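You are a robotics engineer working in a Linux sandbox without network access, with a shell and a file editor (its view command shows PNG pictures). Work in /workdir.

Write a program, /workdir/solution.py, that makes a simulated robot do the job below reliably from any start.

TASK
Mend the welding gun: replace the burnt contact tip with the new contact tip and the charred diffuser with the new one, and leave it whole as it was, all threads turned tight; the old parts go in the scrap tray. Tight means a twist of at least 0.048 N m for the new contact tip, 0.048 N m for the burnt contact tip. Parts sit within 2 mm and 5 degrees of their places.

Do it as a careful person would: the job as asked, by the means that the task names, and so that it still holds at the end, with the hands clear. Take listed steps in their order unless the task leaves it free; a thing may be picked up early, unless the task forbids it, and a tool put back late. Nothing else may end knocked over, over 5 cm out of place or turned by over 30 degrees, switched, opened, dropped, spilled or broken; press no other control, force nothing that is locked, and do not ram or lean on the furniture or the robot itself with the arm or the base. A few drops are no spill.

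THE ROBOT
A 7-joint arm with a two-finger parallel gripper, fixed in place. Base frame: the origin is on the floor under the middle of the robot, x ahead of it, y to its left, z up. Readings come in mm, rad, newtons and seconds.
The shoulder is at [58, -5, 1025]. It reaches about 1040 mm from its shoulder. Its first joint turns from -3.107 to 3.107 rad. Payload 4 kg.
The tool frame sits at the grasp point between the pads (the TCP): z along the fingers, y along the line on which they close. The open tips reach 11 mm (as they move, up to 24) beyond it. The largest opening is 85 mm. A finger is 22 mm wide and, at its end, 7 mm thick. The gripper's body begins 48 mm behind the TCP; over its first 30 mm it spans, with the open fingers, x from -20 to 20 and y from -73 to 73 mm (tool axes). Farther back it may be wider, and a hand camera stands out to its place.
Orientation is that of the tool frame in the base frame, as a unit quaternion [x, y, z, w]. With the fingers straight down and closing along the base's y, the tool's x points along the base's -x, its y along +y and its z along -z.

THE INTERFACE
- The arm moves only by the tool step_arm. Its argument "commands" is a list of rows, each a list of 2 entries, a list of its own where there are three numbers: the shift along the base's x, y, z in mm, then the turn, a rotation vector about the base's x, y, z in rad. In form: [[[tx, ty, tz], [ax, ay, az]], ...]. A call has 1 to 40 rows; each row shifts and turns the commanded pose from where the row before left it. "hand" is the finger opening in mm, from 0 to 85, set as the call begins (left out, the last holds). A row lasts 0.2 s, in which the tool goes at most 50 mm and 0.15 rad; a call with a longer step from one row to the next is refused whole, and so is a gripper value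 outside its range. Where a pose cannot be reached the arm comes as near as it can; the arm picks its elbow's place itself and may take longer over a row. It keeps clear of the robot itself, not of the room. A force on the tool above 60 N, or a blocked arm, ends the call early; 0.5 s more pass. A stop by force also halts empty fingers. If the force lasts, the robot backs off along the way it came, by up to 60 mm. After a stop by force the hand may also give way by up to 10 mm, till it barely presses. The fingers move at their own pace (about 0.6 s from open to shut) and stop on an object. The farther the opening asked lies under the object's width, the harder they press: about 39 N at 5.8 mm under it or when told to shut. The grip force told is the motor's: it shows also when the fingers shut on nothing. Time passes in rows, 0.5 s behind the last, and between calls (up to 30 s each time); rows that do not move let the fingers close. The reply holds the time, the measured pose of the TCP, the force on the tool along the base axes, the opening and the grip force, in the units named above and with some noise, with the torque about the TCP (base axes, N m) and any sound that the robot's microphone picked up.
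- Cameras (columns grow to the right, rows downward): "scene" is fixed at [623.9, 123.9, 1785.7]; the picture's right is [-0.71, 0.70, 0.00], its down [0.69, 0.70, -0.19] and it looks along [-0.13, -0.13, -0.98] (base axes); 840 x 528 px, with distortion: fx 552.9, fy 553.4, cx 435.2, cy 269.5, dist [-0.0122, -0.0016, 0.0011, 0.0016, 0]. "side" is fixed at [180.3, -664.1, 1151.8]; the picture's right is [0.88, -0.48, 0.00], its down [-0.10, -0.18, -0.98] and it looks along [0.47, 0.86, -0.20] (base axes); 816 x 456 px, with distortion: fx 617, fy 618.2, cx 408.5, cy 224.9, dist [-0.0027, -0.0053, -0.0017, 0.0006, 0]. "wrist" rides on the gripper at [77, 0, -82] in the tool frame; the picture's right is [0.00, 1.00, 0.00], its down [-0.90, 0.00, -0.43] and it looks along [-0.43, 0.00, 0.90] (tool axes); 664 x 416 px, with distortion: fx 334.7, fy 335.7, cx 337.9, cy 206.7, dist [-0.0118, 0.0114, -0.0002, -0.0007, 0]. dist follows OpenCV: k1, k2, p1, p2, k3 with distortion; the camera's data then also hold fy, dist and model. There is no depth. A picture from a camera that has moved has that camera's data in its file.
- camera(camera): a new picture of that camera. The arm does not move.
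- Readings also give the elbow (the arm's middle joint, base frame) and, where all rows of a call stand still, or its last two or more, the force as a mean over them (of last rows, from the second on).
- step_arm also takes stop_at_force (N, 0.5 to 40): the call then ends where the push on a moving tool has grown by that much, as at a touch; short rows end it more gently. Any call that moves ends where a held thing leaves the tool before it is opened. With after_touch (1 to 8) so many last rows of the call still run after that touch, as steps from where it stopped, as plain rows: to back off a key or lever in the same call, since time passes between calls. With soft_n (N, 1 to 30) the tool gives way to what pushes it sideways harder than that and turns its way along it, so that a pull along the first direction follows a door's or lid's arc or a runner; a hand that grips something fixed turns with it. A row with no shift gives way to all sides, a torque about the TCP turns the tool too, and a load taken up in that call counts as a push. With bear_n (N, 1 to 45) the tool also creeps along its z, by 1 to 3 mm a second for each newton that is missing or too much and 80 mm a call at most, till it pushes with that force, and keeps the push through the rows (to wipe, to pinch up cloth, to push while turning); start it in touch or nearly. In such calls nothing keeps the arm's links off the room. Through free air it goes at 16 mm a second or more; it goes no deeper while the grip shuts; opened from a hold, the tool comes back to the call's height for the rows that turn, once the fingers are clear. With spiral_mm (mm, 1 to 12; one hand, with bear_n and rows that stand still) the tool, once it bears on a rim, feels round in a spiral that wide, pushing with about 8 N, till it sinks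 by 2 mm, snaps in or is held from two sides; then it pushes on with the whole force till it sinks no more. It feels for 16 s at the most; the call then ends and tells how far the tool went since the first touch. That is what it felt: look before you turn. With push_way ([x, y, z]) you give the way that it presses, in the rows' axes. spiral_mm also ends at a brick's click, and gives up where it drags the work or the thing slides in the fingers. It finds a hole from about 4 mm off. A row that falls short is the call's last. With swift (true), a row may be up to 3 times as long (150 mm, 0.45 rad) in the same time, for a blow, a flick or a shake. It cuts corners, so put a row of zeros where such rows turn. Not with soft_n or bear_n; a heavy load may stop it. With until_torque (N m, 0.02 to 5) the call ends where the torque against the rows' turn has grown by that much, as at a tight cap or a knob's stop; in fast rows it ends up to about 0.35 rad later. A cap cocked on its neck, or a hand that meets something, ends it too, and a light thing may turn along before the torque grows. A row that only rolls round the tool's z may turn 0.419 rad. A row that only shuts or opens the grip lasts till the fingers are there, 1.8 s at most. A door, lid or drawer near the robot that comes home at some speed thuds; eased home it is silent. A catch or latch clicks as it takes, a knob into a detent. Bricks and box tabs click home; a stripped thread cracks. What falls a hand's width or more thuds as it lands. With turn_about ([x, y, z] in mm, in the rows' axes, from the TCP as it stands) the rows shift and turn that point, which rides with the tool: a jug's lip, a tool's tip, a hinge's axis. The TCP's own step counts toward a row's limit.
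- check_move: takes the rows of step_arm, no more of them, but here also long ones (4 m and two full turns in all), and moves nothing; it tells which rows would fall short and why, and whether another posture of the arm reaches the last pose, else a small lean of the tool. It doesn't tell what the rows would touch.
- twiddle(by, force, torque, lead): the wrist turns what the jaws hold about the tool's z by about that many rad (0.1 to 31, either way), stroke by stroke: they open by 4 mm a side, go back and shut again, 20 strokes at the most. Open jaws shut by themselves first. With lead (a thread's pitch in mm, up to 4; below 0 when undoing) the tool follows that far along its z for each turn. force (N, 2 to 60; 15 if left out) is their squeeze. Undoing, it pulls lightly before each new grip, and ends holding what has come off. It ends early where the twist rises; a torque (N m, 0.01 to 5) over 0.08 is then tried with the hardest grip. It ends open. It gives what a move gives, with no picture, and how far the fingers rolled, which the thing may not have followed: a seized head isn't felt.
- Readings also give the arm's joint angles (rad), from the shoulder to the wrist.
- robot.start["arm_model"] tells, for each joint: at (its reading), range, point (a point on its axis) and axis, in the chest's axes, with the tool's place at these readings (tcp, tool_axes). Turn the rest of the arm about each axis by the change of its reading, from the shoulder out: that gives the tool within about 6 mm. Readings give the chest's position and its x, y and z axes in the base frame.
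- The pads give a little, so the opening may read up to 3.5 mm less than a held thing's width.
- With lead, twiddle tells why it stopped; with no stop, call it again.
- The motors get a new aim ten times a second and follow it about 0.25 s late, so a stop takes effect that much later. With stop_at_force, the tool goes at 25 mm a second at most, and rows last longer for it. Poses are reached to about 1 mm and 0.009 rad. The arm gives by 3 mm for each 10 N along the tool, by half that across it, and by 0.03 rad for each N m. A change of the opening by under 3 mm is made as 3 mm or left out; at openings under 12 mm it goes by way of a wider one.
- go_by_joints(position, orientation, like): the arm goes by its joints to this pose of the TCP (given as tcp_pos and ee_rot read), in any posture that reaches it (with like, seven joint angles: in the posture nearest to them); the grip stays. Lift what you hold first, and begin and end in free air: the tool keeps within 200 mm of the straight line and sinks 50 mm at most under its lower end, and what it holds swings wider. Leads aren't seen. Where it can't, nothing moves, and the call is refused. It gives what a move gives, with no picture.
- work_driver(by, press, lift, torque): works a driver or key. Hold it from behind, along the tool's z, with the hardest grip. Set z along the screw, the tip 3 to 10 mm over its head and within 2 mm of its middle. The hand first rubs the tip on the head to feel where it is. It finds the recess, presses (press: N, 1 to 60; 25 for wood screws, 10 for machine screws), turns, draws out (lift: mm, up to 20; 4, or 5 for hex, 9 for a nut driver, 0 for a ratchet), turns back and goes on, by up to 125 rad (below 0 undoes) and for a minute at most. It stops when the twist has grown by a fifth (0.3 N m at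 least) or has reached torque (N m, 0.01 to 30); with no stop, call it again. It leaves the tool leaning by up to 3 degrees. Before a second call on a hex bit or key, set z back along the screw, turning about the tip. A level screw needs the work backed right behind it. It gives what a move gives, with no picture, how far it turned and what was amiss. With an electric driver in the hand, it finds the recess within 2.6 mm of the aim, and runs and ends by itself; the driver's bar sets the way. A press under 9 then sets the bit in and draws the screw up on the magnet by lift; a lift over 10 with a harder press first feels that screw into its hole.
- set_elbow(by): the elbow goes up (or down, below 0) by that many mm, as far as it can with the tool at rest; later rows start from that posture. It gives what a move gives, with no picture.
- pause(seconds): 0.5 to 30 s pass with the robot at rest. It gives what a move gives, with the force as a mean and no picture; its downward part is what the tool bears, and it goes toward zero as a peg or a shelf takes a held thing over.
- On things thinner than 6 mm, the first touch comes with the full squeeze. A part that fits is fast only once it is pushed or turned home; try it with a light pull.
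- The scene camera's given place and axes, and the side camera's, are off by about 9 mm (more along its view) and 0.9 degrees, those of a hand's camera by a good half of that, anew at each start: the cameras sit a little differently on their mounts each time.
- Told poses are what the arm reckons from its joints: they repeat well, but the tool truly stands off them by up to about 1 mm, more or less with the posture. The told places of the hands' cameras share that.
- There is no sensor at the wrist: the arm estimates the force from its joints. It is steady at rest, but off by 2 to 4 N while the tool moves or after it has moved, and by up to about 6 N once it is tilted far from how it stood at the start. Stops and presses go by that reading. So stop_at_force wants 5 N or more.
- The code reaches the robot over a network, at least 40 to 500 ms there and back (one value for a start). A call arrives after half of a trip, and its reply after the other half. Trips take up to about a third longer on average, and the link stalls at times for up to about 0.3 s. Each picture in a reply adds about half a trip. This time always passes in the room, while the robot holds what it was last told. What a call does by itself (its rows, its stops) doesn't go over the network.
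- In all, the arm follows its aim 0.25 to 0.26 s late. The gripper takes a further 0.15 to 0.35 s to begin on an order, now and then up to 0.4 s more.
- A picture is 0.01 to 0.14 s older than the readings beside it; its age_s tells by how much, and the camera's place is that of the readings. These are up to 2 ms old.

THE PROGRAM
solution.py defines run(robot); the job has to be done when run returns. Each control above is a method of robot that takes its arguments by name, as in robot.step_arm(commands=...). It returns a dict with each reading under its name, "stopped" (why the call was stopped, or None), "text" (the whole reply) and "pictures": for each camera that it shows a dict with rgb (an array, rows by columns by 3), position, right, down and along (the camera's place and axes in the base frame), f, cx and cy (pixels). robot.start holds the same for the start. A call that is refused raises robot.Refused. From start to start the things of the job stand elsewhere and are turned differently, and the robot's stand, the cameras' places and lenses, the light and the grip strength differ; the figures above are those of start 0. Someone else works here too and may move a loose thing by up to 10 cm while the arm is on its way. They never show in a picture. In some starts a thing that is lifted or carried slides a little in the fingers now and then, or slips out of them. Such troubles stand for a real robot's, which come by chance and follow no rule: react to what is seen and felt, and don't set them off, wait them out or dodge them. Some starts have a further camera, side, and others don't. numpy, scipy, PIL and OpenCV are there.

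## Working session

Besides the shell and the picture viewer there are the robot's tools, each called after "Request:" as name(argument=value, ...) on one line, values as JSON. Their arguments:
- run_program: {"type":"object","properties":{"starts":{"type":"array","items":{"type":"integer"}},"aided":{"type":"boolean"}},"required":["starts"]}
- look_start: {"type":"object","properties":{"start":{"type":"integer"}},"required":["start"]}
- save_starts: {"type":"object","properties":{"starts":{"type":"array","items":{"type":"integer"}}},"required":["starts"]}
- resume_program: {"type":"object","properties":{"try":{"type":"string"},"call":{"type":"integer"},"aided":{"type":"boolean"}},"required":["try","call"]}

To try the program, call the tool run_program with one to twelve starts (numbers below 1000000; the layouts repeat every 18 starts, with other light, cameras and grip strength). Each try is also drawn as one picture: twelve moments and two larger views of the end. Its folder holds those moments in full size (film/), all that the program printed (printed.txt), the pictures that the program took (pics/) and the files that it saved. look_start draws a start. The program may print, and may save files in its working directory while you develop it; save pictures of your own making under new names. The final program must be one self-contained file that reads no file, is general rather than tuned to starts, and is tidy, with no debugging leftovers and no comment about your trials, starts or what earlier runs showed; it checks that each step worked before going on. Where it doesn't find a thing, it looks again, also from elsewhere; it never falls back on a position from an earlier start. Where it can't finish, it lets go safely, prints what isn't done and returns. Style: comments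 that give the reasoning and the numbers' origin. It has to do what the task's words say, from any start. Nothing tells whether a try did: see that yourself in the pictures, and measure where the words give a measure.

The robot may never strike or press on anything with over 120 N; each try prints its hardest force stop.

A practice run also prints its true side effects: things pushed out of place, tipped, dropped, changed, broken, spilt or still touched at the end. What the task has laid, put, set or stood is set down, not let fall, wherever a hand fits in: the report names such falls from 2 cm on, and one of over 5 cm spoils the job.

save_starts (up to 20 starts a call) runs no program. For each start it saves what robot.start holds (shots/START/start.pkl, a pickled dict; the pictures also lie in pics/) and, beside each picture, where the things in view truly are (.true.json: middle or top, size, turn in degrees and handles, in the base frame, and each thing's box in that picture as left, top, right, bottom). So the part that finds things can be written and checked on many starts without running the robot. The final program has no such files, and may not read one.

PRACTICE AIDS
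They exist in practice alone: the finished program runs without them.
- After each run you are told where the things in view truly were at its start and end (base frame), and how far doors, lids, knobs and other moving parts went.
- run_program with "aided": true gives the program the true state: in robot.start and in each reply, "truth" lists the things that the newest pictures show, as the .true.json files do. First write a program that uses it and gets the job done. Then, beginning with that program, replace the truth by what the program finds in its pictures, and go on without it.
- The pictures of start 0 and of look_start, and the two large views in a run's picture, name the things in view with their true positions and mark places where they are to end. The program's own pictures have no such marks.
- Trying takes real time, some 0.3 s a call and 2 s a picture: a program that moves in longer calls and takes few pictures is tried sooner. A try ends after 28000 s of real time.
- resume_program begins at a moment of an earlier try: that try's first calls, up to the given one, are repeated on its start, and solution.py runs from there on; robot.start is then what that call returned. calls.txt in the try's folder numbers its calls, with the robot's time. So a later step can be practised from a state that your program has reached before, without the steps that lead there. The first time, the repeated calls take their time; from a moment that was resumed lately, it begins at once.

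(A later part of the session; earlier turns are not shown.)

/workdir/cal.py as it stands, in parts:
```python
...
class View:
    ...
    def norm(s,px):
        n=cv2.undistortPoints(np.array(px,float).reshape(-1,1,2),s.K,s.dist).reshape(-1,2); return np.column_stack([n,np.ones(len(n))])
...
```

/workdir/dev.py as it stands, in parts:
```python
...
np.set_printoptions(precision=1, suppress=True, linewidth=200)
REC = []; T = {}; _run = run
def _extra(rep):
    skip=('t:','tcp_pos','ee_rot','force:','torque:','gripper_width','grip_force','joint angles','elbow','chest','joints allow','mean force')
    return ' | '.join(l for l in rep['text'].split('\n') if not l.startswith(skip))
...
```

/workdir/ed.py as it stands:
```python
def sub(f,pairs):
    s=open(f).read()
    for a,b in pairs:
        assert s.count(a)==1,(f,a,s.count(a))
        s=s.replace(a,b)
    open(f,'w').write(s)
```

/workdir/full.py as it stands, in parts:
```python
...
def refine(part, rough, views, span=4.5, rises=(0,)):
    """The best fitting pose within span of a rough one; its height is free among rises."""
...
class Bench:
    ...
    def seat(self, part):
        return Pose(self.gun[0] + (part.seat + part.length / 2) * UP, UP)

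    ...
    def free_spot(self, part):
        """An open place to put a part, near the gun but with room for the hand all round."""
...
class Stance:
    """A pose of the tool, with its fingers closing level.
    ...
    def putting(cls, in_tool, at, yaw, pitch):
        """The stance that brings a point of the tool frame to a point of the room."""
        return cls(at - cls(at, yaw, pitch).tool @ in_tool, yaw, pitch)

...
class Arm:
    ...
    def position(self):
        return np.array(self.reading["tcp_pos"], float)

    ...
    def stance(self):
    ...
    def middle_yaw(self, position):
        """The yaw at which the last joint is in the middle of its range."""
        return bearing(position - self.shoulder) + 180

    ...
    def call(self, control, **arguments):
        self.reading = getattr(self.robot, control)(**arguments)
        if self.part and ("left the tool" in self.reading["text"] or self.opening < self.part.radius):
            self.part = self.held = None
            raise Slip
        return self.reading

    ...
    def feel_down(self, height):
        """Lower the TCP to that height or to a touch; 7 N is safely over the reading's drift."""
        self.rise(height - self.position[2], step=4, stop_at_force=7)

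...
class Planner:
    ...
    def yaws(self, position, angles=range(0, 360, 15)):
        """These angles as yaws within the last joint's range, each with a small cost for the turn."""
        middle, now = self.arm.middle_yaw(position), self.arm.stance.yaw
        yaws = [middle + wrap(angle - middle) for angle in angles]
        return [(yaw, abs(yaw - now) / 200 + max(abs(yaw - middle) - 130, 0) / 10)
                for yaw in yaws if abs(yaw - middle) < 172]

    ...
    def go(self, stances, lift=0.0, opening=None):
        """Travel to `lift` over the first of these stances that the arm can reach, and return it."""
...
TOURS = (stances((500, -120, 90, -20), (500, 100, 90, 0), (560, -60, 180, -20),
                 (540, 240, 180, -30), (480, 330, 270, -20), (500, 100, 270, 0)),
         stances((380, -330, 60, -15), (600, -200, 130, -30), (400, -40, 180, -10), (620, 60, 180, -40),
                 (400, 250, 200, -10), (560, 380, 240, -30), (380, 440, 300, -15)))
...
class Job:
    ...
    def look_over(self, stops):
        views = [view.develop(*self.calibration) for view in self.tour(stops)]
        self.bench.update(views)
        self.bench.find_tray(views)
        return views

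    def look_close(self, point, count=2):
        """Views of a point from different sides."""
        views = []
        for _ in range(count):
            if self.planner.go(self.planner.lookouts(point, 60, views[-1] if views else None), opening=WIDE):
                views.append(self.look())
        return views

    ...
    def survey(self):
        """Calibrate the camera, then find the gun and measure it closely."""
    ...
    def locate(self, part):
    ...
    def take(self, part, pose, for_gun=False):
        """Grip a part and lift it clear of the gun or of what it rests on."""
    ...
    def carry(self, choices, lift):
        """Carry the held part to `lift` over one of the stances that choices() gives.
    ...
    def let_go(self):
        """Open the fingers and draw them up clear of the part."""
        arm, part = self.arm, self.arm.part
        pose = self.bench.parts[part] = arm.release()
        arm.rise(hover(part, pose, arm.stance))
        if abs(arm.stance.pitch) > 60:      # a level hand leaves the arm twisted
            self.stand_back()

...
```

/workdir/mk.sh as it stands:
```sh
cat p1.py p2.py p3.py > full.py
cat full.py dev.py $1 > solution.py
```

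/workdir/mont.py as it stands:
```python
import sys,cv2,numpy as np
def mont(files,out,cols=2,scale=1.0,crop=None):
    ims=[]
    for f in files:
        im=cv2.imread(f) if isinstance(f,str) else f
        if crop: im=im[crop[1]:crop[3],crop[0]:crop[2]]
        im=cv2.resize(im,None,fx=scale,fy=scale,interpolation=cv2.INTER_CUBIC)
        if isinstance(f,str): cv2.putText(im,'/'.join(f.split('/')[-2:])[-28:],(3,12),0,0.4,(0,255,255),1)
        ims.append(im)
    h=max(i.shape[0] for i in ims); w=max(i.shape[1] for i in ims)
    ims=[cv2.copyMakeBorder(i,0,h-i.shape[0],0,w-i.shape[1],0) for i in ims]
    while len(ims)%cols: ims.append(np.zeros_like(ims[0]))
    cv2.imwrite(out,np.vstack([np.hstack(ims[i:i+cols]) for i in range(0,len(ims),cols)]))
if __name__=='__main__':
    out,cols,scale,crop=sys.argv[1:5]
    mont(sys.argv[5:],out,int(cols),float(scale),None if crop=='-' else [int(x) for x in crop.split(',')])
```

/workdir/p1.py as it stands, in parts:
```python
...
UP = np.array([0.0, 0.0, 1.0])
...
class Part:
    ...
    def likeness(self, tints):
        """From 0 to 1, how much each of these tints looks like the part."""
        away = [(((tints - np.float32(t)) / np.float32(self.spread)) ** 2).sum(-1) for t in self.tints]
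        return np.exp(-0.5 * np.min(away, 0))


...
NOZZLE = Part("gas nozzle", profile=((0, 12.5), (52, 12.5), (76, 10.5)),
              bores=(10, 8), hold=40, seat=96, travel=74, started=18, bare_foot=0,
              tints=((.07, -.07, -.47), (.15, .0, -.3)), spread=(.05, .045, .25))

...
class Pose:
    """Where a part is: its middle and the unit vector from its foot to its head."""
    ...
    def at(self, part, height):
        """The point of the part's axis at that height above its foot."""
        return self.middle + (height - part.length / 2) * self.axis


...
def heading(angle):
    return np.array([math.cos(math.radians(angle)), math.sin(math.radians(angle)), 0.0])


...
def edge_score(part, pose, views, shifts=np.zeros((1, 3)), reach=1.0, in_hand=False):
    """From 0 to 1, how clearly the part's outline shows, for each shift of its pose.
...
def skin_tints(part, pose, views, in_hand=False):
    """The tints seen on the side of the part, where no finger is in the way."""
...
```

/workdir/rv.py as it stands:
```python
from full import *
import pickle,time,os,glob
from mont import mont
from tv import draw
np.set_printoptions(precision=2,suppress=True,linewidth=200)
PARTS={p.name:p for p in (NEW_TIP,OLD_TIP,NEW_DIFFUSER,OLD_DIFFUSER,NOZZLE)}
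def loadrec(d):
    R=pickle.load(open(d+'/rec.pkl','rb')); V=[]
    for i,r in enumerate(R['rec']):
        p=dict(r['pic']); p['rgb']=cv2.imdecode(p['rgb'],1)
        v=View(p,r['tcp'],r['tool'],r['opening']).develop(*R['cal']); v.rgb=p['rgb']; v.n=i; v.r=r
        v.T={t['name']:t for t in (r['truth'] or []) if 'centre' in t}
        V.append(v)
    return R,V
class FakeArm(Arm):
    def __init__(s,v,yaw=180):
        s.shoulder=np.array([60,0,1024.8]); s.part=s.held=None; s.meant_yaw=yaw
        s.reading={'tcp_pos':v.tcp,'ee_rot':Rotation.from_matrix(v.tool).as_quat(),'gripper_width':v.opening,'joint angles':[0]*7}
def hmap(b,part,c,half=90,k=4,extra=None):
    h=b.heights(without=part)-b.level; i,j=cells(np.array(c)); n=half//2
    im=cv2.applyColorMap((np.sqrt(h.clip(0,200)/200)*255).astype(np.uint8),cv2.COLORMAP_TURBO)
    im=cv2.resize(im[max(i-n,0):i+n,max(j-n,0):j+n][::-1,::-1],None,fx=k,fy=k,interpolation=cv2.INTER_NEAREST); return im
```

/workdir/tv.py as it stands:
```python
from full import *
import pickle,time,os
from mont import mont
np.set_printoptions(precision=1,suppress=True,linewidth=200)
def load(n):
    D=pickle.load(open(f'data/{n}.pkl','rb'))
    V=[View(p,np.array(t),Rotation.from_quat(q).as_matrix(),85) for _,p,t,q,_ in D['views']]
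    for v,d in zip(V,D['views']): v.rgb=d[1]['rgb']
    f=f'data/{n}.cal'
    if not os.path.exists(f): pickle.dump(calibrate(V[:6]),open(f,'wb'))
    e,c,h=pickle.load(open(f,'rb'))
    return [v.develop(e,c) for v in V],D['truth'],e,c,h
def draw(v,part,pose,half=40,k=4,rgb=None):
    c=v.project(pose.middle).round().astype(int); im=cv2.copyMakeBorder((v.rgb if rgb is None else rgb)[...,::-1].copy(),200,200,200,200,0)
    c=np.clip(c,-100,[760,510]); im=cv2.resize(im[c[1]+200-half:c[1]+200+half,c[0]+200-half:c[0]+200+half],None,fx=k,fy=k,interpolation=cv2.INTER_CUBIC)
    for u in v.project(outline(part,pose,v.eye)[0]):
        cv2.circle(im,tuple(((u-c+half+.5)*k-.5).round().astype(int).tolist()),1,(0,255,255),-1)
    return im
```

```bash
cd /workdir; cp full.py good_021.py
python3 - <<'EOF'
from ed import sub
s=open('dev.py').read()
s=s.replace('print(','log(')
s=s.replace("REC = []; T = {}; _run = run","""REC = []; T = {}; _run = run; _LOG = open('log.txt', 'w'); NOTE = []
def log(*a):
    print(*a, file=_LOG, flush=True)""")
s=s.replace("""        log('calls', SPY.n, 'pics', len(REC), 'cpu %.0f' % (time.process_time() - t0), 'lowest elbow', SPY.low)""",
"""        t = open('log.txt').read()
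        print('cpu %.0f elbow %.0f' % (time.process_time() - t0, SPY.low), {k: t.count(k) for k in ('LOST', 'LOOK_OVER', 'left the tool', '-> None', 'check:', 'take #', 'snap', 'thud', 'crack', 'blocked') if t.count(k)})""")
s=s.replace("skip=('t:',","skip=('stops so far','t:',")
open('dev.py','w').write(s)
EOF
f() { grep -v "^   refine\|^   search\|step_arm {} .*stops so far" runs/021_start$1/printed.txt | cut -c1-230; }; f 22 | sed -n '/install.*new contact tip/,/install.*gas/p'; echo; f 29 | sed -n '/install.*gas/,/^take #262/p'; echo; f 31 | sed -n '/install.*new contact tip/,/install.*gas/p' | head -30
```

```text
install #145 385s new contact tip
  inspect new contact tip -> (array([721.4, 109.6, 746.4]), '0.50', ' err [-0.6  0.6  0.4] tilt 90')
take #151 396s new contact tip
  grip new contact tip [721.2 108.7 768.4] yaw 263 pitch -12 w 12.2 f 40 [-4.  -0.  21.7] 102
put_on #161 416s
   in hand new contact tip 29 exp [-4.  -0.  21.7] 102.1 got [-4.5  0.  22.1] 100.0 0.23 true [-4.4 -0.7 20.9] 0
  carry -> (array([680.2, 177.7, 893. ]), 270, -100) [-0.6  1.7 -1.2  0.9 -0.4  1.3  2. ]
   #173 450s step_arm {'bear_n': 8, 'spiral_mm': 4} [680.9, 180.2, 896.7] F [2.3, 3.7, 6.1] w 12.2 the tool went since the first touch: [0.6, 2.2, -1.5]
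   in hand new contact tip 30 exp [-4.5  0.  22.1] 100.0 got [-4.9  0.  21.9] 100.5 0.24 true [-3.8  0.  19.8] 1
  carry -> (array([680.2, 177.8, 893.2]), 270, -100) [-0.6  1.7 -1.2  0.9 -0.4  1.3  2. ]
   #181 466s step_arm {'bear_n': 8, 'spiral_mm': 4} [680.3, 180.1, 897.1] F [3.4, -2.2, -0.5] w 12.2 the tool went since the first touch: [0.1, 2.9, -3.0] | stopped in row 8: it sank and bears again, or is held from two sides
  inspect new contact tip -> (array([680.1, 200.2, 897.6]), '0.47', ' err [0.1 0.2 0.6] tilt 0')
screw_tight #192 488s
   #201 564s twiddle {'by': 31, 'force': 30, 'torque': 0.12, 'lead': 1.25} [679.8, 199.7, 915.2] F [0.6, 1.6, 0.5] w 18.2 fingers rolled: 15.01 | strokes: 6
   #202 627s twiddle {'by': 31, 'force': 30, 'torque': 0.12, 'lead': 1.25} [680.1, 199.7, 913.7] F [1.6, 0.2, -0.5] w 18.6 fingers rolled: 9.826 | strokes: 6 | stopped: the twist at the wrist rose to the torque asked for
   #203 639s twiddle {'by': 31, 'force': 30, 'torque': 0.12, 'lead': 1.25} [680.0, 199.9, 913.7] F [-0.1, 0.6, -0.2] w 18.6 fingers rolled: 0.035 | strokes: 2 | stopped: the twist at the wrist rose to the torque asked for
  inspect new contact tip -> (array([680.1, 200.2, 894.2]), '0.48', ' err [0.1 0.2 2.2] tilt 0')
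screw_tight #212 653s
   #220 677s twiddle {'by': 31, 'force': 30, 'torque': 0.12, 'lead': 1.25} [680.2, 200.2, 915.0] F [1.1, -0.1, 1.0] w 18.2 fingers rolled: 0.035 | strokes: 2 | stopped: the twist at the wrist rose to the torque asked for
  inspect new contact tip -> (array([679.8, 200. , 894.2]), '0.49', ' err [-0.2 -0.   2.2] tilt 0')
take #229 690s new contact tip
  grip new contact tip [679.8 200.2 914.2] yaw 150 pitch 0 w 12.2 f 40 [ 0.3 -0.  20. ] -0
   #239 769s twiddle {'by': -31, 'force': 60, 'lead': -1.25} [679.9, 200.0, 918.2] F [0.3, 0.8, 1.1] w 18.6 fingers rolled: -13.265 | strokes: 5
   #240 839s twiddle {'by': -31, 'force': 60, 'lead': -1.25} [680.2, 199.7, 926.0] F [1.0, -0.4, -0.4] w 12.2 fingers rolled: -12.566 | strokes: 5 | stopped: it has come off its thread and is still held
  grip new contact tip [680.2 199.7 925.9] yaw 369 pitch 1 w 12.2 f 40 [ 0.3 -0.  19.9] -0
put_on #242 842s
   in hand new contact tip 37 exp [ 0.3 -0.  19.9] -0.1 got [ 1.2  0.  21.8] 0.1 0.31 true [ 0.5 -0.3 24.3] 1
  carry -> (array([681.1, 199.3, 914.2]), 315, 0) [ 0.2  1.  -0.4  0.7  0.3  1.5  1.9]
   #253 861s step_arm {'bear_n': 8, 'spiral_mm': 4} [680.0, 199.6, 921.0] F [1.1, 1.2, -0.8] w 12.2 the tool went since the first touch: [-0.3, -0.1, -0.2] | stopped in row 8: it sank and bears again, or is held from two sides
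  inspect new contact tip -> (array([679.9, 200.2, 897.9]), '0.45', ' err [-0.1  0.2  0.9] tilt 0')
screw_tight #262 874s
   #271 951s twiddle {'by': 31, 'force': 30, 'torque': 0.12, 'lead': 1.25} [679.3, 199.5, 915.2] F [2.0, -0.8, 0.9] w 18.6 fingers rolled: 15.708 | strokes: 6
   #272 1014s twiddle {'by': 31, 'force': 30, 'torque': 0.12, 'lead': 1.25} [680.5, 200.0, 913.1] F [2.1, 1.0, 0.2] w 18.6 fingers rolled: 9.442 | strokes: 6 | stopped: the twist at the wrist rose to the torque asked for
   #273 1025s twiddle {'by': 31, 'force': 30, 'torque': 0.12, 'lead': 1.25} [680.5, 199.9, 913.1] F [1.7, 0.7, 0.7] w 18.6 fingers rolled: 0.035 | strokes: 2 | stopped: the twist at the wrist rose to the torque asked for
  inspect new contact tip -> (array([679.9, 200.3, 893.1]), '0.47', ' err [-0.1  0.3  1.1] tilt 0')
install #282 1039s gas nozzle

install #194 615s gas nozzle
  inspect gas nozzle -> (array([514.6, -29.8, 778.2]), '0.34', ' err [-0.4  0.2  0.2] tilt 0')
take #200 625s gas nozzle
  grip gas nozzle [515.2 -30.  796.8] yaw 150 pitch -0 w 25.2 f 44 [-0.2 -0.  18.6] 0
put_on #212 645s
   in hand gas nozzle 37 exp [-0.2 -0.  18.6] 0.1 got [-0.   0.  18.8] -0.4 0.36 true [ 0.   0.2 18.6] 0
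  carry -> (array([630.3,  49.9, 893. ]), 150, 0) [ 0.2  0.7  0.2  1.1 -0.1  1.4 -0.5]
   #216 655s step_arm {'stop_at_force': 7} [630.6, 50.2, 907.0] F [-0.6, -1.3, -0.3] w 25.2 stopped in row 22: touch
   #217 658s step_arm {'bear_n': 12} [630.6, 49.9, 900.6] F [-2.1, -1.3, 7.6] w 25.2 
  inspect gas nozzle -> (array([630.6,  49.8, 882.1]), '0.45', ' err [ 0.6 -0.2  0.1] tilt 0')
press_home #226 671s
   #234 683s step_arm {'stop_at_force': 7} [630.5, 50.0, 943.5] F [-1.2, -0.4, 1.7] w 0.0 stopped in row 6: touch
   #235 685s step_arm {'bear_n': 25} [631.3, 49.4, 942.2] F [-5.3, -1.3, 26.1] w 0.0 
   #236 688s step_arm {'bear_n': 35} [631.7, 48.9, 942.0] F [-6.3, -1.3, 35.8] w 0.0 
   #237 690s step_arm {'bear_n': 45} [632.0, 48.8, 941.9] F [-9.0, -1.3, 44.5] w 0.0 
   #238 692s step_arm {'bear_n': 45} [632.0, 48.8, 941.7] F [-10.5, -2.2, 44.8] w 0.0 
  inspect gas nozzle -> (array([630.8,  50.3, 879.9]), '0.45', ' err [ 0.8  0.3 -0.1] tilt 0')
press_home #246 704s
   #250 711s step_arm {'stop_at_force': 7} [629.9, 49.7, 942.0] F [-1.2, -0.8, 1.3] w 0.0 stopped in row 6: touch
   #251 713s step_arm {'bear_n': 25} [631.8, 50.1, 941.5] F [-5.8, -0.4, 25.0] w 0.0 
   #252 716s step_arm {'bear_n': 35} [632.0, 50.3, 941.4] F [-7.6, 0.0, 34.8] w 0.0 
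   #253 718s step_arm {'bear_n': 45} [632.3, 50.6, 941.2] F [-10.7, -0.4, 44.9] w 0.0 
   #254 720s step_arm {'bear_n': 45} [632.4, 50.7, 941.2] F [-10.6, -0.4, 44.7] w 0.0 
  inspect gas nozzle -> (array([630. ,  49.4, 879.3]), '0.40', ' err [-0.   0.4  0.3] tilt 1')
take #262 732s gas nozzle

install #141 346s new contact tip
  inspect new contact tip -> (array([769.6, -54.2, 745.3]), '0.51', ' err [ 0.6  0.8 -0.7] tilt 90')
take #147 356s new contact tip
  grip new contact tip [770.3 -50.1 765.2] yaw 245 pitch -0 w 12.0 f 44 [-4.5  0.  19.9] 90
put_on #160 378s
   in hand new contact tip 29 exp [-4.5  0.  19.9] 90.0 got [-4.4  0.  20.3] 88.9 0.21 true [-3.8 -0.7 20. ] 0
  carry -> (array([624.4,  70.2, 896. ]), 105, -89) [ 0.9  1.3  0.5  1.2 -2.2 -1.5  0.8]
   #169 398s step_arm {'bear_n': 8, 'spiral_mm': 4} [624.0, 68.4, 900.7] F [0.1, 0.3, 2.7] w 12.0 the tool went since the first touch: [-0.3, -2.4, -3.0] | stopped in row 8: it sank and bears again, or is held from two sides
  inspect new contact tip -> (array([629.2,  50.5, 897.2]), '0.47', ' err [-0.8  0.5  0.2] tilt 0')
screw_tight #180 416s
   #189 492s twiddle {'by': 31, 'force': 30, 'torque': 0.12, 'lead': 1.25} [629.2, 50.4, 912.5] F [1.1, -1.7, -0.5] w 18.4 fingers rolled: 17.977 | strokes: 6
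   #190 541s twiddle {'by': 31, 'force': 30, 'torque': 0.12, 'lead': 1.25} [628.7, 50.3, 911.1] F [0.0, -0.5, 0.4] w 18.4 fingers rolled: 7.208 | strokes: 5 | stopped: the twist at the wrist rose to the torque asked for
   #191 553s twiddle {'by': 31, 'force': 30, 'torque': 0.12, 'lead': 1.25} [628.6, 50.3, 911.0] F [0.2, 0.0, 0.7] w 18.4 fingers rolled: 0.035 | strokes: 2 | stopped: the twist at the wrist rose to the torque asked for
  inspect new contact tip -> (array([629.2,  50.8, 893.3]), '0.45', ' err [-0.8  0.8  1.3] tilt 0')
screw_tight #200 566s
   #205 585s twiddle {'by': 31, 'force': 30, 'torque': 0.12, 'lead': 1.25} [629.3, 50.6, 913.6] F [0.8, -0.2, 1.2] w 18.8 fingers rolled: 0.035 | strokes: 2 | stopped: the twist at the wrist rose to the torque asked for
  inspect new contact tip -> (array([629.2,  50.6, 892.9]), '0.44', ' err [-0.8  0.6  0.9] tilt 0')
install #214 596s gas nozzle
```

```bash
cd /workdir && grep -c "left the tool" runs/017*/printed.txt runs/021*/printed.txt | tr '\n' ' '; echo; grep -h "^LOST" runs/021*/printed.txt; cat > a8.py <<'EOF'
from rv import *
rows=[]; ims=[]
for d in sorted(glob.glob('runs/021*'))+sorted(glob.glob('runs/017*')):
    R,V=loadrec(d)
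    for kind in ('gun','bench'):
        vs=[v for v in V if 'gas nozzle' in v.T and not v.r['part'] and v.tcp[2]<1050 and (v.T['gas nozzle']['centre'][2]>860)==(kind=='gun') and np.linalg.norm(v.tcp-v.T['gas nozzle']['centre'])<110]
        vs=[v for v in vs if np.abs(np.array(v.T['gas nozzle']['centre'])-vs[0].T['gas nozzle']['centre']).max()<2][:5]
        if not vs: continue
        pose=refine(NOZZLE,Pose(np.array(vs[0].T['gas nozzle']['centre']),UP),vs,span=1.5,rises=(-1,0,1))
        T=skin_tints(NOZZLE,pose,vs)
        print(d[5:],kind,len(vs),'edge %.2f col %.2f'%(edge_score(NOZZLE,pose,vs)[0],NOZZLE.likeness(T).mean()),np.percentile(T,[10,50,90],axis=0).T.ravel(),R['cal'][1])
        if kind=='bench': ims.append(draw(vs[0],NOZZLE,pose,75,2))
ims=ims[:15]
while len(ims)%5: ims.append(0*ims[0])
cv2.imwrite('v/a.png',np.vstack([np.hstack(ims[i:i+5]) for i in range(0,len(ims),5)]))
EOF
python3 a8.py
```

```text
runs/017_start18/printed.txt:0 runs/017_start19/printed.txt:0 runs/017_start20/printed.txt:0 runs/017_start21/printed.txt:0 runs/021_start21/printed.txt:0 runs/021_start22/printed.txt:0 runs/021_start23/printed.txt:0 runs/021_start24/printed.txt:0 runs/021_start25/printed.txt:0 runs/021_start26/printed.txt:0 runs/021_start27/printed.txt:1 runs/021_start28/printed.txt:1 runs/021_start29/printed.txt:0 runs/021_start30/printed.txt:0 runs/021_start31/printed.txt:0 runs/021_start35/printed.txt:0 
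LOST #152 380s new contact tip
LOST #245 686s gas nozzle
LOST #163 433s new contact tip
021_start21 gun 5 edge 0.48 col 0.61 [ 0.04  0.11  0.23 -0.08 -0.03  0.03 -0.52 -0.39 -0.18] [-0.1  -0.2   4.73]
021_start21 bench 5 edge 0.45 col 0.65 [ 0.01  0.04  0.06 -0.1  -0.08 -0.06 -0.64 -0.47 -0.38] [-0.1  -0.2   4.73]
021_start22 gun 5 edge 0.49 col 0.64 [ 0.04  0.09  0.22 -0.09 -0.05  0.02 -0.56 -0.43 -0.28] [-0.15 -0.14  4.84]
021_start22 bench 5 edge 0.46 col 0.40 [-0.02  0.01  0.05 -0.14 -0.11 -0.07 -0.74 -0.56 -0.43] [-0.15 -0.14  4.84]
021_start23 gun 3 edge 0.54 col 0.69 [ 0.03  0.06  0.14 -0.1  -0.07  0.01 -0.53 -0.44 -0.37] [-0.11 -0.16  4.92]
021_start23 bench 5 edge 0.45 col 0.57 [ 0.    0.03  0.05 -0.11 -0.09 -0.08 -0.56 -0.47 -0.42] [-0.11 -0.16  4.92]
021_start24 gun 5 edge 0.51 col 0.61 [ 0.03  0.07  0.27 -0.09 -0.06  0.02 -0.66 -0.53 -0.4 ] [-0.18 -0.11  4.6 ]
021_start24 bench 5 edge 0.47 col 0.48 [-0.01  0.02  0.04 -0.12 -0.09 -0.08 -0.75 -0.54 -0.43] [-0.18 -0.11  4.6 ]
021_start25 gun 5 edge 0.50 col 0.61 [ 0.    0.05  0.1  -0.11 -0.08 -0.02 -0.58 -0.49 -0.39] [-0.2  -0.1   4.95]
021_start25 bench 5 edge 0.43 col 0.61 [ 0.01  0.03  0.04 -0.1  -0.09 -0.07 -0.58 -0.49 -0.41] [-0.2  -0.1   4.95]
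021_start26 gun 5 edge 0.56 col 0.63 [ 0.04  0.08  0.23 -0.09 -0.06 -0.01 -0.6  -0.48 -0.29] [-0.07 -0.2   4.81]
021_start26 bench 5 edge 0.42 col 0.56 [ 0.01  0.04  0.08 -0.11 -0.08 -0.06 -0.73 -0.62 -0.45] [-0.07 -0.2   4.81]
021_start27 gun 5 edge 0.54 col 0.69 [ 0.02  0.06  0.11 -0.1  -0.07 -0.01 -0.61 -0.5  -0.39] [-0.19 -0.09  4.95]
021_start27 bench 5 edge 0.42 col 0.49 [-0.    0.02  0.05 -0.11 -0.09 -0.07 -0.67 -0.55 -0.43] [-0.19 -0.09  4.95]
021_start28 gun 5 edge 0.46 col 0.60 [ 0.05  0.11  0.21 -0.09 -0.05  0.02 -0.61 -0.44 -0.22] [-0.12 -0.16  4.81]
021_start28 bench 5 edge 0.43 col 0.57 [ 0.01  0.03  0.06 -0.11 -0.09 -0.07 -0.72 -0.57 -0.45] [-0.12 -0.16  4.81]
021_start29 gun 5 edge 0.50 col 0.72 [ 0.02  0.06  0.13 -0.1  -0.07 -0.03 -0.52 -0.43 -0.31] [-0.13 -0.14  4.69]
021_start29 bench 5 edge 0.47 col 0.59 [ 0.01  0.03  0.04 -0.1  -0.09 -0.07 -0.63 -0.53 -0.43] [-0.13 -0.14  4.69]
021_start30 gun 3 edge 0.57 col 0.57 [-0.    0.04  0.08 -0.11 -0.09 -0.07 -0.68 -0.56 -0.43] [-0.11 -0.14  5.01]
021_start30 bench 5 edge 0.47 col 0.28 [-0.03  0.01  0.03 -0.13 -0.11 -0.1  -0.75 -0.61 -0.44] [-0.11 -0.14  5.01]
021_start31 gun 3 edge 0.58 col 0.61 [ 0.    0.04  0.09 -0.11 -0.08 -0.07 -0.67 -0.53 -0.4 ] [-0.09 -0.18  4.92]
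021_start31 bench 5 edge 0.45 col 0.38 [-0.01  0.01  0.03 -0.11 -0.1  -0.09 -0.67 -0.55 -0.47] [-0.09 -0.18  4.92]
021_start35 gun 3 edge 0.55 col 0.66 [ 0.02  0.06  0.16 -0.1  -0.07  0.   -0.58 -0.44 -0.37] [-0.17 -0.11  4.93]
021_start35 bench 4 edge 0.45 col 0.43 [-0.    0.03  0.09 -0.12 -0.09 -0.07 -0.78 -0.59 -0.49] [-0.17 -0.11  4.93]
017_start18 gun 5 edge 0.50 col 0.62 [ 0.03  0.08  0.22 -0.09 -0.05  0.02 -0.61 -0.48 -0.33] [-0.1  -0.2   5.29]
017_start18 bench 5 edge 0.42 col 0.58 [-0.02  0.03  0.07 -0.09 -0.08 -0.06 -0.68 -0.53 -0.41] [-0.1  -0.2   5.29]
017_start19 gun 5 edge 0.51 col 0.72 [ 0.03  0.06  0.13 -0.1  -0.06 -0.   -0.58 -0.49 -0.4 ] [-0.16 -0.15  4.66]
017_start19 bench 5 edge 0.46 col 0.65 [ 0.02  0.03  0.07 -0.11 -0.08 -0.07 -0.65 -0.48 -0.39] [-0.16 -0.15  4.66]
017_start20 gun 5 edge 0.53 col 0.70 [ 0.02  0.08  0.14 -0.1  -0.06 -0.01 -0.56 -0.48 -0.39] [-0.17 -0.17  4.81]
017_start20 bench 5 edge 0.43 col 0.47 [-0.02  0.03  0.06 -0.12 -0.1  -0.08 -0.79 -0.59 -0.39] [-0.17 -0.17  4.81]
017_start21 gun 3 edge 0.51 col 0.62 [ 0.03  0.1   0.21 -0.09 -0.04  0.03 -0.57 -0.45 -0.23] [-0.1  -0.2   4.73]
017_start21 bench 4 edge 0.41 col 0.70 [ 0.02  0.04  0.07 -0.1  -0.08 -0.06 -0.56 -0.48 -0.4 ] [-0.1  -0.2   4.73]
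```

View /workdir/v/a.png

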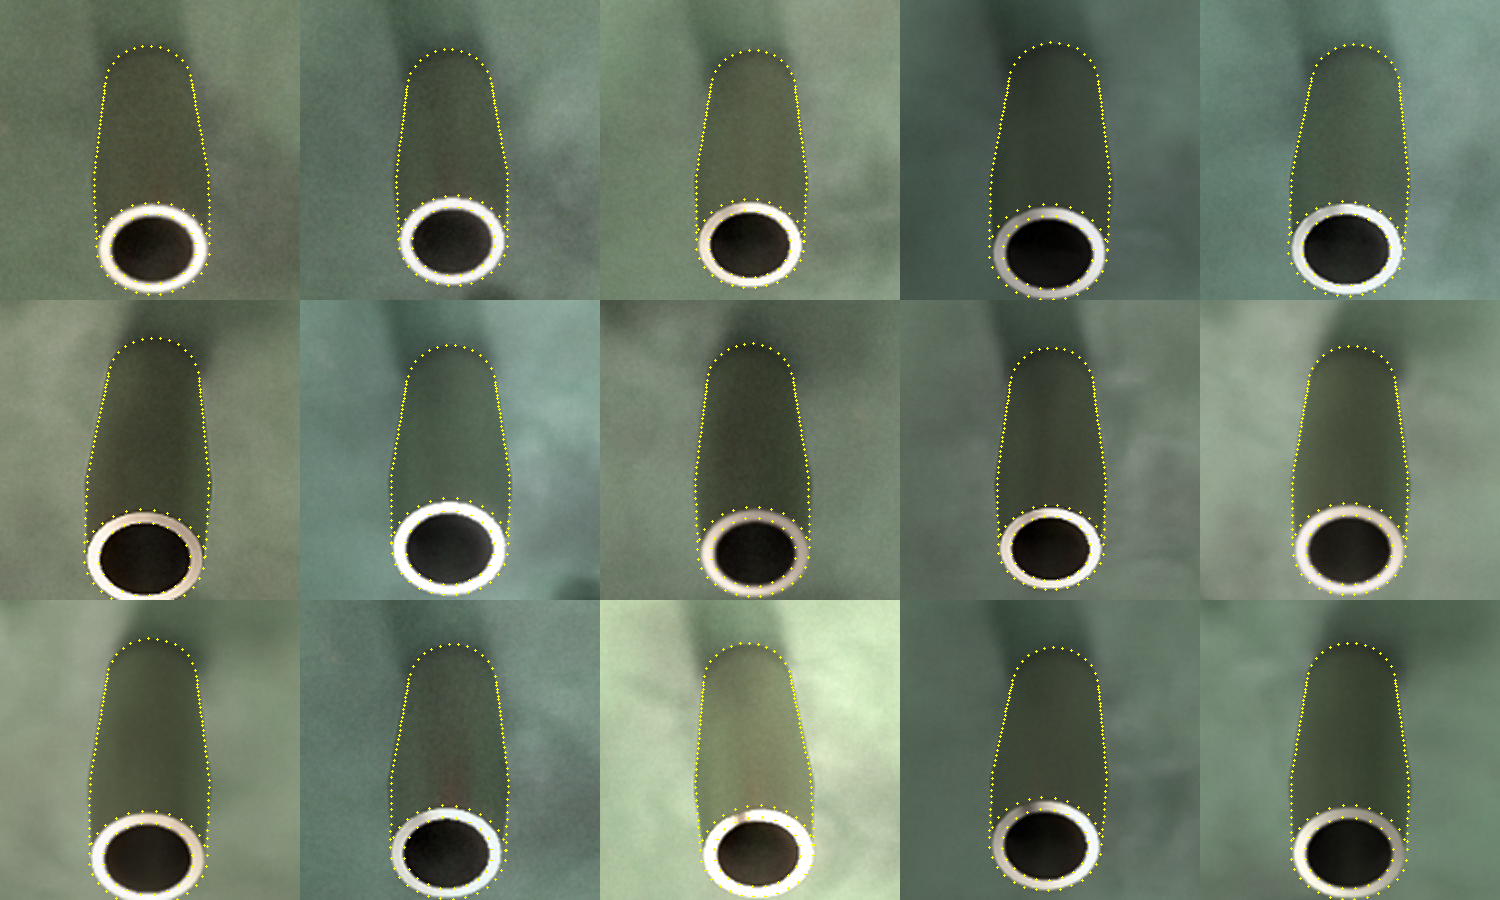

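```bash
cd /workdir && f() { grep -v "step_arm {} .*stops so far" runs/021_start$1/printed.txt | cut -c1-250; }; for n in 27 28; do f $n | sed -n '/install.*new contact tip/,/screw_tight/p'; echo; done
```

```text
install #136 354s new contact tip
   search new contact tip [26, 27] [([561.0, 11.0, 746.0], 'L-3', (0.46)), ([575.0, 10.0, 758.0], 'S1', (0.27)), ([659.0, -94.0, 746.0], 'L-179', (0.11))] 
  inspect new contact tip -> (array([561.4,  11.1, 746.1]), '0.46', ' err [1.4 1.1 0.1] tilt 90')
take #142 364s new contact tip
   refine new contact tip [28] [561.1  11.4 746.1] d [-0.2  0.4  0. ] 0.44  err [1.1 1.4 0.1] tilt 90
  grip new contact tip [560.2  11.5 768.2] yaw 176 pitch -12 w 11.9 f 45 [-3.7 -0.  21.8] 102
put_on #150 378s
   #152 380s step_arm {} [570.0, 13.6, 849.9] F [-0.4, 0.5, 1.2] w 0.0 stopped in row 7: the held thing left the tool
LOST #152 380s new contact tip
   #154 384s pause {'seconds': 2} [569.9, 13.9, 849.8] F [-0.2, 0.6, 1.1] w 25.8 
   search new contact tip [29, 30] [([586.0, -30.0, 746.0], 'L-14', (0.54)), ([589.0, -30.0, 758.0], 'S-1', (0.31)), ([589.0, -31.0, 758.0], 'S1', (0.28))] 
  inspect new contact tip -> (array([586.2, -29.8, 746.1]), '0.54', ' err [1.2 1.2 0.1] tilt 90')
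take #162 396s new contact tip
   refine new contact tip [31] [585.4 -29.7 746.1] d [-0.8  0.1  0. ] 0.45  err [0.4 1.3 0.1] tilt 90
  grip new contact tip [585.5 -29.9 766.5] yaw 166 pitch -0 w 11.9 f 46 [-0.2 -0.  20.4] 90
put_on #173 415s
   in hand new contact tip 32 exp [-0.2 -0.  20.4] 90.1 got [-0.6  0.  20. ] 89.4 0.24 true [ 0.3  0.6 21.2] 0
  carry -> (array([625.4,  70.3, 892.9]), 105, -89) [ 1.1  1.6  1.2  1.2  0.2  1.3 -1.9]
   #179 441s step_arm {'bear_n': 8, 'spiral_mm': 4} [624.5, 70.1, 896.8] F [16.3, -3.7, 10.2] w 11.9 the tool went since the first touch: [-0.6, -0.4, -0.3]
   #185 456s go_by_joints {'position': [500.0, 100.0, 1090.0]} [500.4, 100.0, 1090.3] F [-1.9, -1.3, -1.3] w 84.7 
   refine new contact tip [33, 34] [630.7  51.  897.8] d [ 0.1 -0.   5.7] 0.43  err [0.7 1.  0.8] tilt 0
  inspect new contact tip -> (array([630.7,  51. , 897.8]), '0.43', ' err [0.7 1.  0.8] tilt 0')
screw_tight #191 464s

install #139 388s new contact tip
   search new contact tip [26, 27] [([608.0, 17.0, 747.0], 'L174', (0.45)), ([613.0, 18.0, 759.0], 'S1', (0.25)), ([618.0, 17.0, 759.0], 'S1', (0.23))] 
  inspect new contact tip -> (array([608.4,  17.4, 746.8]), '0.45', ' err [ 1.4 -0.6  0.8] tilt 90')
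take #145 399s new contact tip
   refine new contact tip [28] [608.6  18.9 746.8] d [0.2 1.6 0. ] 0.53  err [1.6 0.9 0.8] tilt 90
  grip new contact tip [604.3  18.8 767. ] yaw 353 pitch 0 w 12.0 f 40 [-4.1  0.  20.2] 90
put_on #161 430s
   #163 433s step_arm {} [576.0, 42.4, 819.7] F [0.9, 0.6, -2.2] w 0.0 stopped in row 9: the held thing left the tool
LOST #163 433s new contact tip
   #165 438s pause {'seconds': 2} [575.9, 42.4, 819.7] F [0.9, 0.3, -2.3] w 26.0 
   search new contact tip [29, 30] [([585.0, 37.0, 747.0], 'L153', (0.52)), ([581.0, 45.0, 759.0], 'S1', (0.21)), ([687.0, -1.0, 747.0], 'L-96', (0.13))] 
  inspect new contact tip -> (array([585.1,  36.9, 746.8]), '0.52', ' err [1.1 0.9 0.8] tilt 90')
take #172 449s new contact tip
   refine new contact tip [31] [584.7  37.  746.8] d [-0.3  0.1  0. ] 0.54  err [0.7 1.  0.8] tilt 90
  grip new contact tip [581.5  38.5 766.9] yaw 332 pitch 0 w 12.0 f 40 [-3.5  0.  20.1] 90
put_on #181 468s
   in hand new contact tip 32 exp [-3.5  0.  20.1] 89.8 got [-3.3  0.  20.5] 88.1 0.21 true [-4.8 -1.2 19.7] 0
  carry -> (array([681.6, 129.7, 896.8]), 270, -88) [-0.6  1.5 -0.9  0.9 -0.6  1.4  2.1]
   #193 502s step_arm {'bear_n': 8, 'spiral_mm': 4} [680.9, 130.0, 902.0] F [-2.5, 2.9, 6.8] w 12.0 the tool went since the first touch: [-0.1, 0.0, -0.4]
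   refine new contact tip [33, 34] [681.8 150.4 898.6] d [0.2 0.3 5.8] 0.46  err [1.8 0.4 1.6] tilt 0
  inspect new contact tip -> (array([681.8, 150.4, 898.6]), '0.46', ' err [1.8 0.4 1.6] tilt 0')
screw_tight #204 524s
```

```bash
cd /workdir && python3 - <<'EOF'
from ed import sub
sub('p1.py',[("tints=((.07, -.07, -.47), (.15, .0, -.3)), spread=(.05, .045, .25))","tints=((.025, -.09, -.55), (.09, -.055, -.45), (.15, .0, -.3)), spread=(.05, .045, .25))")])
EOF
cat > x2.py <<'EOF'
def _run(robot):
    job=Job(robot); arm=job.arm; job.survey(); b=job.bench
    job.take(NOZZLE,b.parts[NOZZLE])
    st=job.carry(job.planner.on_seat,90)
    arm.feel_down(st.position[2]-4)
    roomy = math.copysign(0.12, arm.middle_yaw(arm.position) - arm.stance.yaw)
    twist = [[[0, 0, 0], [0, 0, turn]] for turn in [roomy] * 5 + [-roomy] * 5 + [0]]
    out=[]
    for f in (12,15,18,21,24,28):
        r=arm.call('step_arm',commands=twist,bear_n=f,push_way=[0,0,-1])
        out.append((f,round(float(r['tcp_pos'][2]-st.position[2]),1),r['force'][0],r['force'][2],r.get('heard')))
        if 'snap' in r['text']: break
    job.let_go(); p=job.locate(NOZZLE)
    print(out,'gap %.1f'%(p.middle[2]-b.seat(NOZZLE).middle[2]),T['gas nozzle']['centre'],T['gas nozzle']['tilt'])
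    job.take(NOZZLE,p)
    spot=b.free_spot(NOZZLE)
    yaw=min(job.planner.yaws(spot),key=lambda y:y[1])[0]
    s=Stance.putting(arm.held.at(NOZZLE,0),spot+[0,0,12],yaw,50)
    job.planner.go([s],20); arm.feel_down(s.position[2]); job.let_go(); arm.call('pause',seconds=4)
    job.look_over(TOURS[0])
    c=np.array(T['gas nozzle']['centre']); b.parts[NOZZLE]=Pose(c,heading(0))
    job.look_close(c,4)
    print(T['gas nozzle'])
EOF
sh mk.sh x2.py
```

```text
(no output)
```

Request:
run_program(starts=[21,22,23,24,26,28,29,30], aided=true)

```text
start 21: the program ran to its end; ended at 167 s after 90 calls; force stops 0; side effects: none; picture: runs/022_start21/film.png
truly, at the start (base frame, mm): new diffuser middle [618.0, -77.0, 751.0], turned -88.0 degrees; new contact tip middle [545.0, -10.0, 746.0], turned -74.0 degrees; gas nozzle middle [680.0, 200.0, 874.0], turned -90.0 degrees; burnt contact tip middle [680.0, 200.0, 892.0], turned -90.0 degrees; scrap tray top [564.0, 454.0, 744.0], turned -118.0 degrees
truly, at the end (base frame, mm): new diffuser middle [618.0, -77.0, 751.0], turned -88.0 degrees; new contact tip middle [545.0, -10.0, 746.0], turned -74.0 degrees; gas nozzle middle [680.0, 200.0, 886.0], turned -91.0 degrees; burnt contact tip middle [680.0, 200.0, 892.0], turned -90.0 degrees; scrap tray top [564.0, 454.0, 744.0], turned -118.0 degrees; leaflet middle [888.0, 172.0, 873.0], turned -81.0 degrees; scrap tray middle [564.0, 454.0, 754.0], turned -118.0 degrees
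[(12, 1.1, -3.3, 9.7, None), (15, -1.8, -2.8, 14.0, 'snap')] gap -1.0 [680.0, 200.0, 874.0] 0
{'name': 'gas nozzle', 'centre': [680.0, 200.0, 886.0], 'size': [25.0, 25.0, 76.0], 'yaw': -91.0, 'tilt': 0, 'foot_top_z': [848.0, 924.0]}
cpu 11 elbow 1227 {'LOOK_OVER': 1, 'take #': 2, 'snap': 1}

start 22: the program ran to its end; ended at 179 s after 94 calls; force stops 0; side effects: none; picture: runs/022_start22/film.png
truly, at the start (base frame, mm): new diffuser middle [585.0, 191.0, 751.0], turned -30.0 degrees; new contact tip middle [722.0, 109.0, 746.0], turned -97.0 degrees; gas nozzle middle [680.0, 200.0, 874.0], turned -90.0 degrees; burnt contact tip middle [680.0, 200.0, 892.0], turned -90.0 degrees; charred diffuser middle [680.0, 200.0, 869.0], turned -90.0 degrees; scrap tray top [549.0, 457.0, 744.0], turned -70.0 degrees; scrap tray middle [549.0, 457.0, 754.0], turned -70.0 degrees
truly, at the end (base frame, mm): new diffuser middle [585.0, 191.0, 751.0], turned -30.0 degrees; new contact tip middle [722.0, 109.0, 746.0], turned -97.0 degrees; gas nozzle middle [680.0, 200.0, 881.0], turned -90.0 degrees; burnt contact tip middle [680.0, 200.0, 892.0], turned -90.0 degrees; scrap tray top [549.0, 457.0, 744.0], turned -70.0 degrees; leaflet middle [922.0, 141.0, 873.0], turned -72.0 degrees; scrap tray middle [549.0, 457.0, 754.0], turned -70.0 degrees
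[(12, 0.4, -3.7, 8.0, 'snap')] gap 0.7 [680.0, 200.0, 875.0] 1
{'name': 'gas nozzle', 'centre': [680.0, 200.0, 881.0], 'size': [25.0, 25.0, 76.0], 'yaw': -90.0, 'tilt': 1, 'foot_top_z': [843.0, 919.0]}
cpu 11 elbow 1253 {'LOOK_OVER': 1, 'take #': 2, 'snap': 1}

start 23: the program ran to its end; ended at 190 s after 103 calls; force stops 0; side effects: none; picture: runs/022_start23/film.png
truly, at the start (base frame, mm): new diffuser middle [588.0, 121.0, 751.0], turned -69.0 degrees; new contact tip middle [559.0, 261.0, 746.0], turned 158.0 degrees; gas nozzle middle [630.0, 200.0, 874.0], turned -90.0 degrees; burnt contact tip middle [630.0, 200.0, 892.0], turned -90.0 degrees; scrap tray top [481.0, 454.0, 744.0], turned -94.0 degrees; scrap tray middle [481.0, 454.0, 754.0], turned -94.0 degrees
truly, at the end (base frame, mm): new diffuser middle [588.0, 121.0, 751.0], turned -69.0 degrees; new contact tip middle [559.0, 261.0, 746.0], turned 158.0 degrees; gas nozzle middle [630.0, 200.0, 887.0], turned -90.0 degrees; burnt contact tip middle [630.0, 200.0, 892.0], turned -90.0 degrees; scrap tray top [481.0, 454.0, 744.0], turned -94.0 degrees; leaflet middle [901.0, 236.0, 873.0], turned -85.0 degrees; scrap tray middle [481.0, 454.0, 754.0], turned -94.0 degrees
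[(12, 3.8, -4.0, 9.9, None), (15, -1.0, -4.8, 13.0, 'snap')] gap -0.6 [630.0, 200.0, 874.0] 0
{'name': 'gas nozzle', 'centre': [630.0, 200.0, 887.0], 'size': [25.0, 25.0, 76.0], 'yaw': -90.0, 'tilt': 0, 'foot_top_z': [849.0, 925.0]}
cpu 11 elbow 1294 {'LOOK_OVER': 1, 'take #': 2, 'snap': 1}

start 24: the program ran to its end; ended at 173 s after 98 calls; force stops 0; side effects: none; picture: runs/022_start24/film.png
truly, at the start (base frame, mm): new diffuser middle [640.0, -186.0, 751.0], turned 20.0 degrees; new contact tip middle [678.0, -111.0, 746.0], turned -70.0 degrees; gas nozzle middle [580.0, 50.0, 874.0], turned -90.0 degrees; burnt contact tip middle [580.0, 50.0, 892.0], turned -90.0 degrees; scrap tray top [446.0, 172.0, 744.0], turned -70.0 degrees
truly, at the end (base frame, mm): new diffuser middle [640.0, -186.0, 751.0], turned 20.0 degrees; new contact tip middle [678.0, -111.0, 746.0], turned -70.0 degrees; gas nozzle middle [581.0, 50.0, 888.0], turned -90.0 degrees; burnt contact tip middle [580.0, 50.0, 892.0], turned -90.0 degrees; scrap tray top [446.0, 172.0, 744.0], turned -70.0 degrees; scrap tray middle [446.0, 172.0, 754.0], turned -70.0 degrees; leaflet middle [857.0, 76.0, 873.0], turned -97.0 degrees
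[(12, 4.4, -2.6, 9.3, None), (15, -1.1, -5.1, 14.0, 'snap')] gap -0.1 [580.0, 50.0, 874.0] 0
{'name': 'gas nozzle', 'centre': [581.0, 50.0, 888.0], 'size': [25.0, 25.0, 76.0], 'yaw': -90.0, 'tilt': 1, 'foot_top_z': [849.0, 926.0]}
cpu 11 elbow 1345 {'LOOK_OVER': 1, 'check:': 2, 'take #': 2, 'snap': 1}

start 26: the program ran to its end; ended at 193 s after 98 calls; force stops 0; side effects: none; picture: runs/022_start26/film.png
truly, at the start (base frame, mm): new diffuser middle [566.0, 145.0, 751.0], turned 140.0 degrees; new contact tip middle [495.0, 184.0, 746.0], turned 39.0 degrees; gas nozzle middle [580.0, 250.0, 874.0], turned -90.0 degrees; burnt contact tip middle [580.0, 250.0, 892.0], turned -90.0 degrees; scrap tray top [450.0, 336.0, 744.0], turned -77.0 degrees; scrap tray middle [450.0, 336.0, 754.0], turned -77.0 degrees
truly, at the end (base frame, mm): new diffuser middle [566.0, 145.0, 751.0], turned 140.0 degrees; new contact tip middle [495.0, 184.0, 746.0], turned 39.0 degrees; gas nozzle middle [580.0, 250.0, 889.0], turned -89.0 degrees; scrap tray top [450.0, 336.0, 744.0], turned -77.0 degrees; scrap tray middle [450.0, 336.0, 754.0], turned -77.0 degrees; leaflet middle [801.0, 191.0, 873.0], turned -80.0 degrees
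[(12, 4.5, -2.3, 10.9, None), (15, -1.3, -4.6, 14.7, 'snap')] gap 0.3 [580.0, 250.0, 874.0] 0
{'name': 'gas nozzle', 'centre': [580.0, 250.0, 889.0], 'size': [25.0, 25.0, 76.0], 'yaw': -89.0, 'tilt': 0, 'foot_top_z': [851.0, 927.0]}
cpu 11 elbow 1286 {'LOOK_OVER': 1, 'check:': 2, 'take #': 2, 'snap': 1}

start 28: the program ran to its end; ended at 187 s after 91 calls; force stops 0; side effects: none; picture: runs/022_start28/film.png
truly, at the start (base frame, mm): new diffuser middle [476.0, -66.0, 751.0], turned 162.0 degrees; new contact tip middle [607.0, 18.0, 746.0], turned -7.0 degrees; gas nozzle middle [680.0, 150.0, 874.0], turned -90.0 degrees; burnt contact tip middle [680.0, 150.0, 892.0], turned -90.0 degrees; scrap tray top [536.0, 376.0, 744.0], turned -71.0 degrees
truly, at the end (base frame, mm): new diffuser middle [476.0, -66.0, 751.0], turned 162.0 degrees; new contact tip middle [607.0, 18.0, 746.0], turned -7.0 degrees; gas nozzle middle [680.0, 150.0, 888.0], turned -91.0 degrees; scrap tray top [536.0, 376.0, 744.0], turned -71.0 degrees; leaflet middle [898.0, 172.0, 873.0], turned -103.0 degrees; scrap tray middle [536.0, 376.0, 754.0], turned -71.0 degrees
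[(12, 5.0, -3.2, 9.7, None), (15, -0.5, -2.8, 12.5, 'snap')] gap -0.0 [680.0, 150.0, 874.0] 1
{'name': 'gas nozzle', 'centre': [680.0, 150.0, 888.0], 'size': [25.0, 25.0, 76.0], 'yaw': -91.0, 'tilt': 1, 'foot_top_z': [850.0, 927.0]}
cpu 12 elbow 1266 {'LOOK_OVER': 1, 'take #': 2, 'snap': 1}

start 29: the program ran to its end; ended at 173 s after 90 calls; force stops 0; side effects: none; picture: runs/022_start29/film.png
truly, at the start (base frame, mm): new diffuser middle [753.0, -14.0, 751.0], turned -159.0 degrees; new contact tip middle [533.0, 94.0, 746.0], turned -5.0 degrees; gas nozzle middle [630.0, 50.0, 874.0], turned -90.0 degrees; burnt contact tip middle [630.0, 50.0, 892.0], turned -90.0 degrees; scrap tray top [483.0, 308.0, 744.0], turned -69.0 degrees; scrap tray middle [483.0, 308.0, 754.0], turned -69.0 degrees
truly, at the end (base frame, mm): new diffuser middle [753.0, -14.0, 751.0], turned -159.0 degrees; new contact tip middle [533.0, 94.0, 746.0], turned -5.0 degrees; gas nozzle middle [630.0, 50.0, 889.0], turned -91.0 degrees; scrap tray top [483.0, 308.0, 744.0], turned -69.0 degrees; leaflet middle [890.0, -3.0, 873.0], turned -92.0 degrees; scrap tray middle [483.0, 308.0, 754.0], turned -69.0 degrees
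[(12, 5.6, -4.0, 8.9, None), (15, 0.8, -4.2, 11.7, None), (18, -1.6, -5.6, 15.6, 'snap')] gap -0.3 [630.0, 50.0, 874.0] 0
{'name': 'gas nozzle', 'centre': [630.0, 50.0, 889.0], 'size': [25.0, 25.0, 76.0], 'yaw': -91.0, 'tilt': 1, 'foot_top_z': [850.0, 927.0]}
cpu 11 elbow 1310 {'LOOK_OVER': 1, 'take #': 2, 'snap': 1}

start 30: the program ran to its end; ended at 160 s after 90 calls; force stops 0; side effects: none; picture: runs/022_start30/film.png
truly, at the start (base frame, mm): new diffuser middle [761.0, 10.0, 751.0], turned -59.0 degrees; new contact tip middle [602.0, -111.0, 746.0], turned 87.0 degrees; gas nozzle middle [680.0, 150.0, 874.0], turned -90.0 degrees; burnt contact tip middle [680.0, 150.0, 892.0], turned -90.0 degrees; scrap tray top [573.0, 365.0, 744.0], turned -123.0 degrees
truly, at the end (base frame, mm): new diffuser middle [761.0, 10.0, 751.0], turned -59.0 degrees; new contact tip middle [602.0, -111.0, 746.0], turned 87.0 degrees; gas nozzle middle [680.0, 150.0, 881.0], turned -90.0 degrees; burnt contact tip middle [680.0, 150.0, 892.0], turned -90.0 degrees; scrap tray top [573.0, 365.0, 744.0], turned -123.0 degrees; leaflet middle [962.0, 149.0, 873.0], turned -95.0 degrees; scrap tray middle [573.0, 365.0, 754.0], turned -123.0 degrees
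[(12, -0.5, -1.4, 7.8, 'snap')] gap 0.4 [680.0, 150.0, 875.0] 1
{'name': 'gas nozzle', 'centre': [680.0, 150.0, 881.0], 'size': [25.0, 25.0, 76.0], 'yaw': -90.0, 'tilt': 1, 'foot_top_z': [843.0, 919.0]}
cpu 11 elbow 1271 {'LOOK_OVER': 1, 'take #': 2, 'snap': 1}
```

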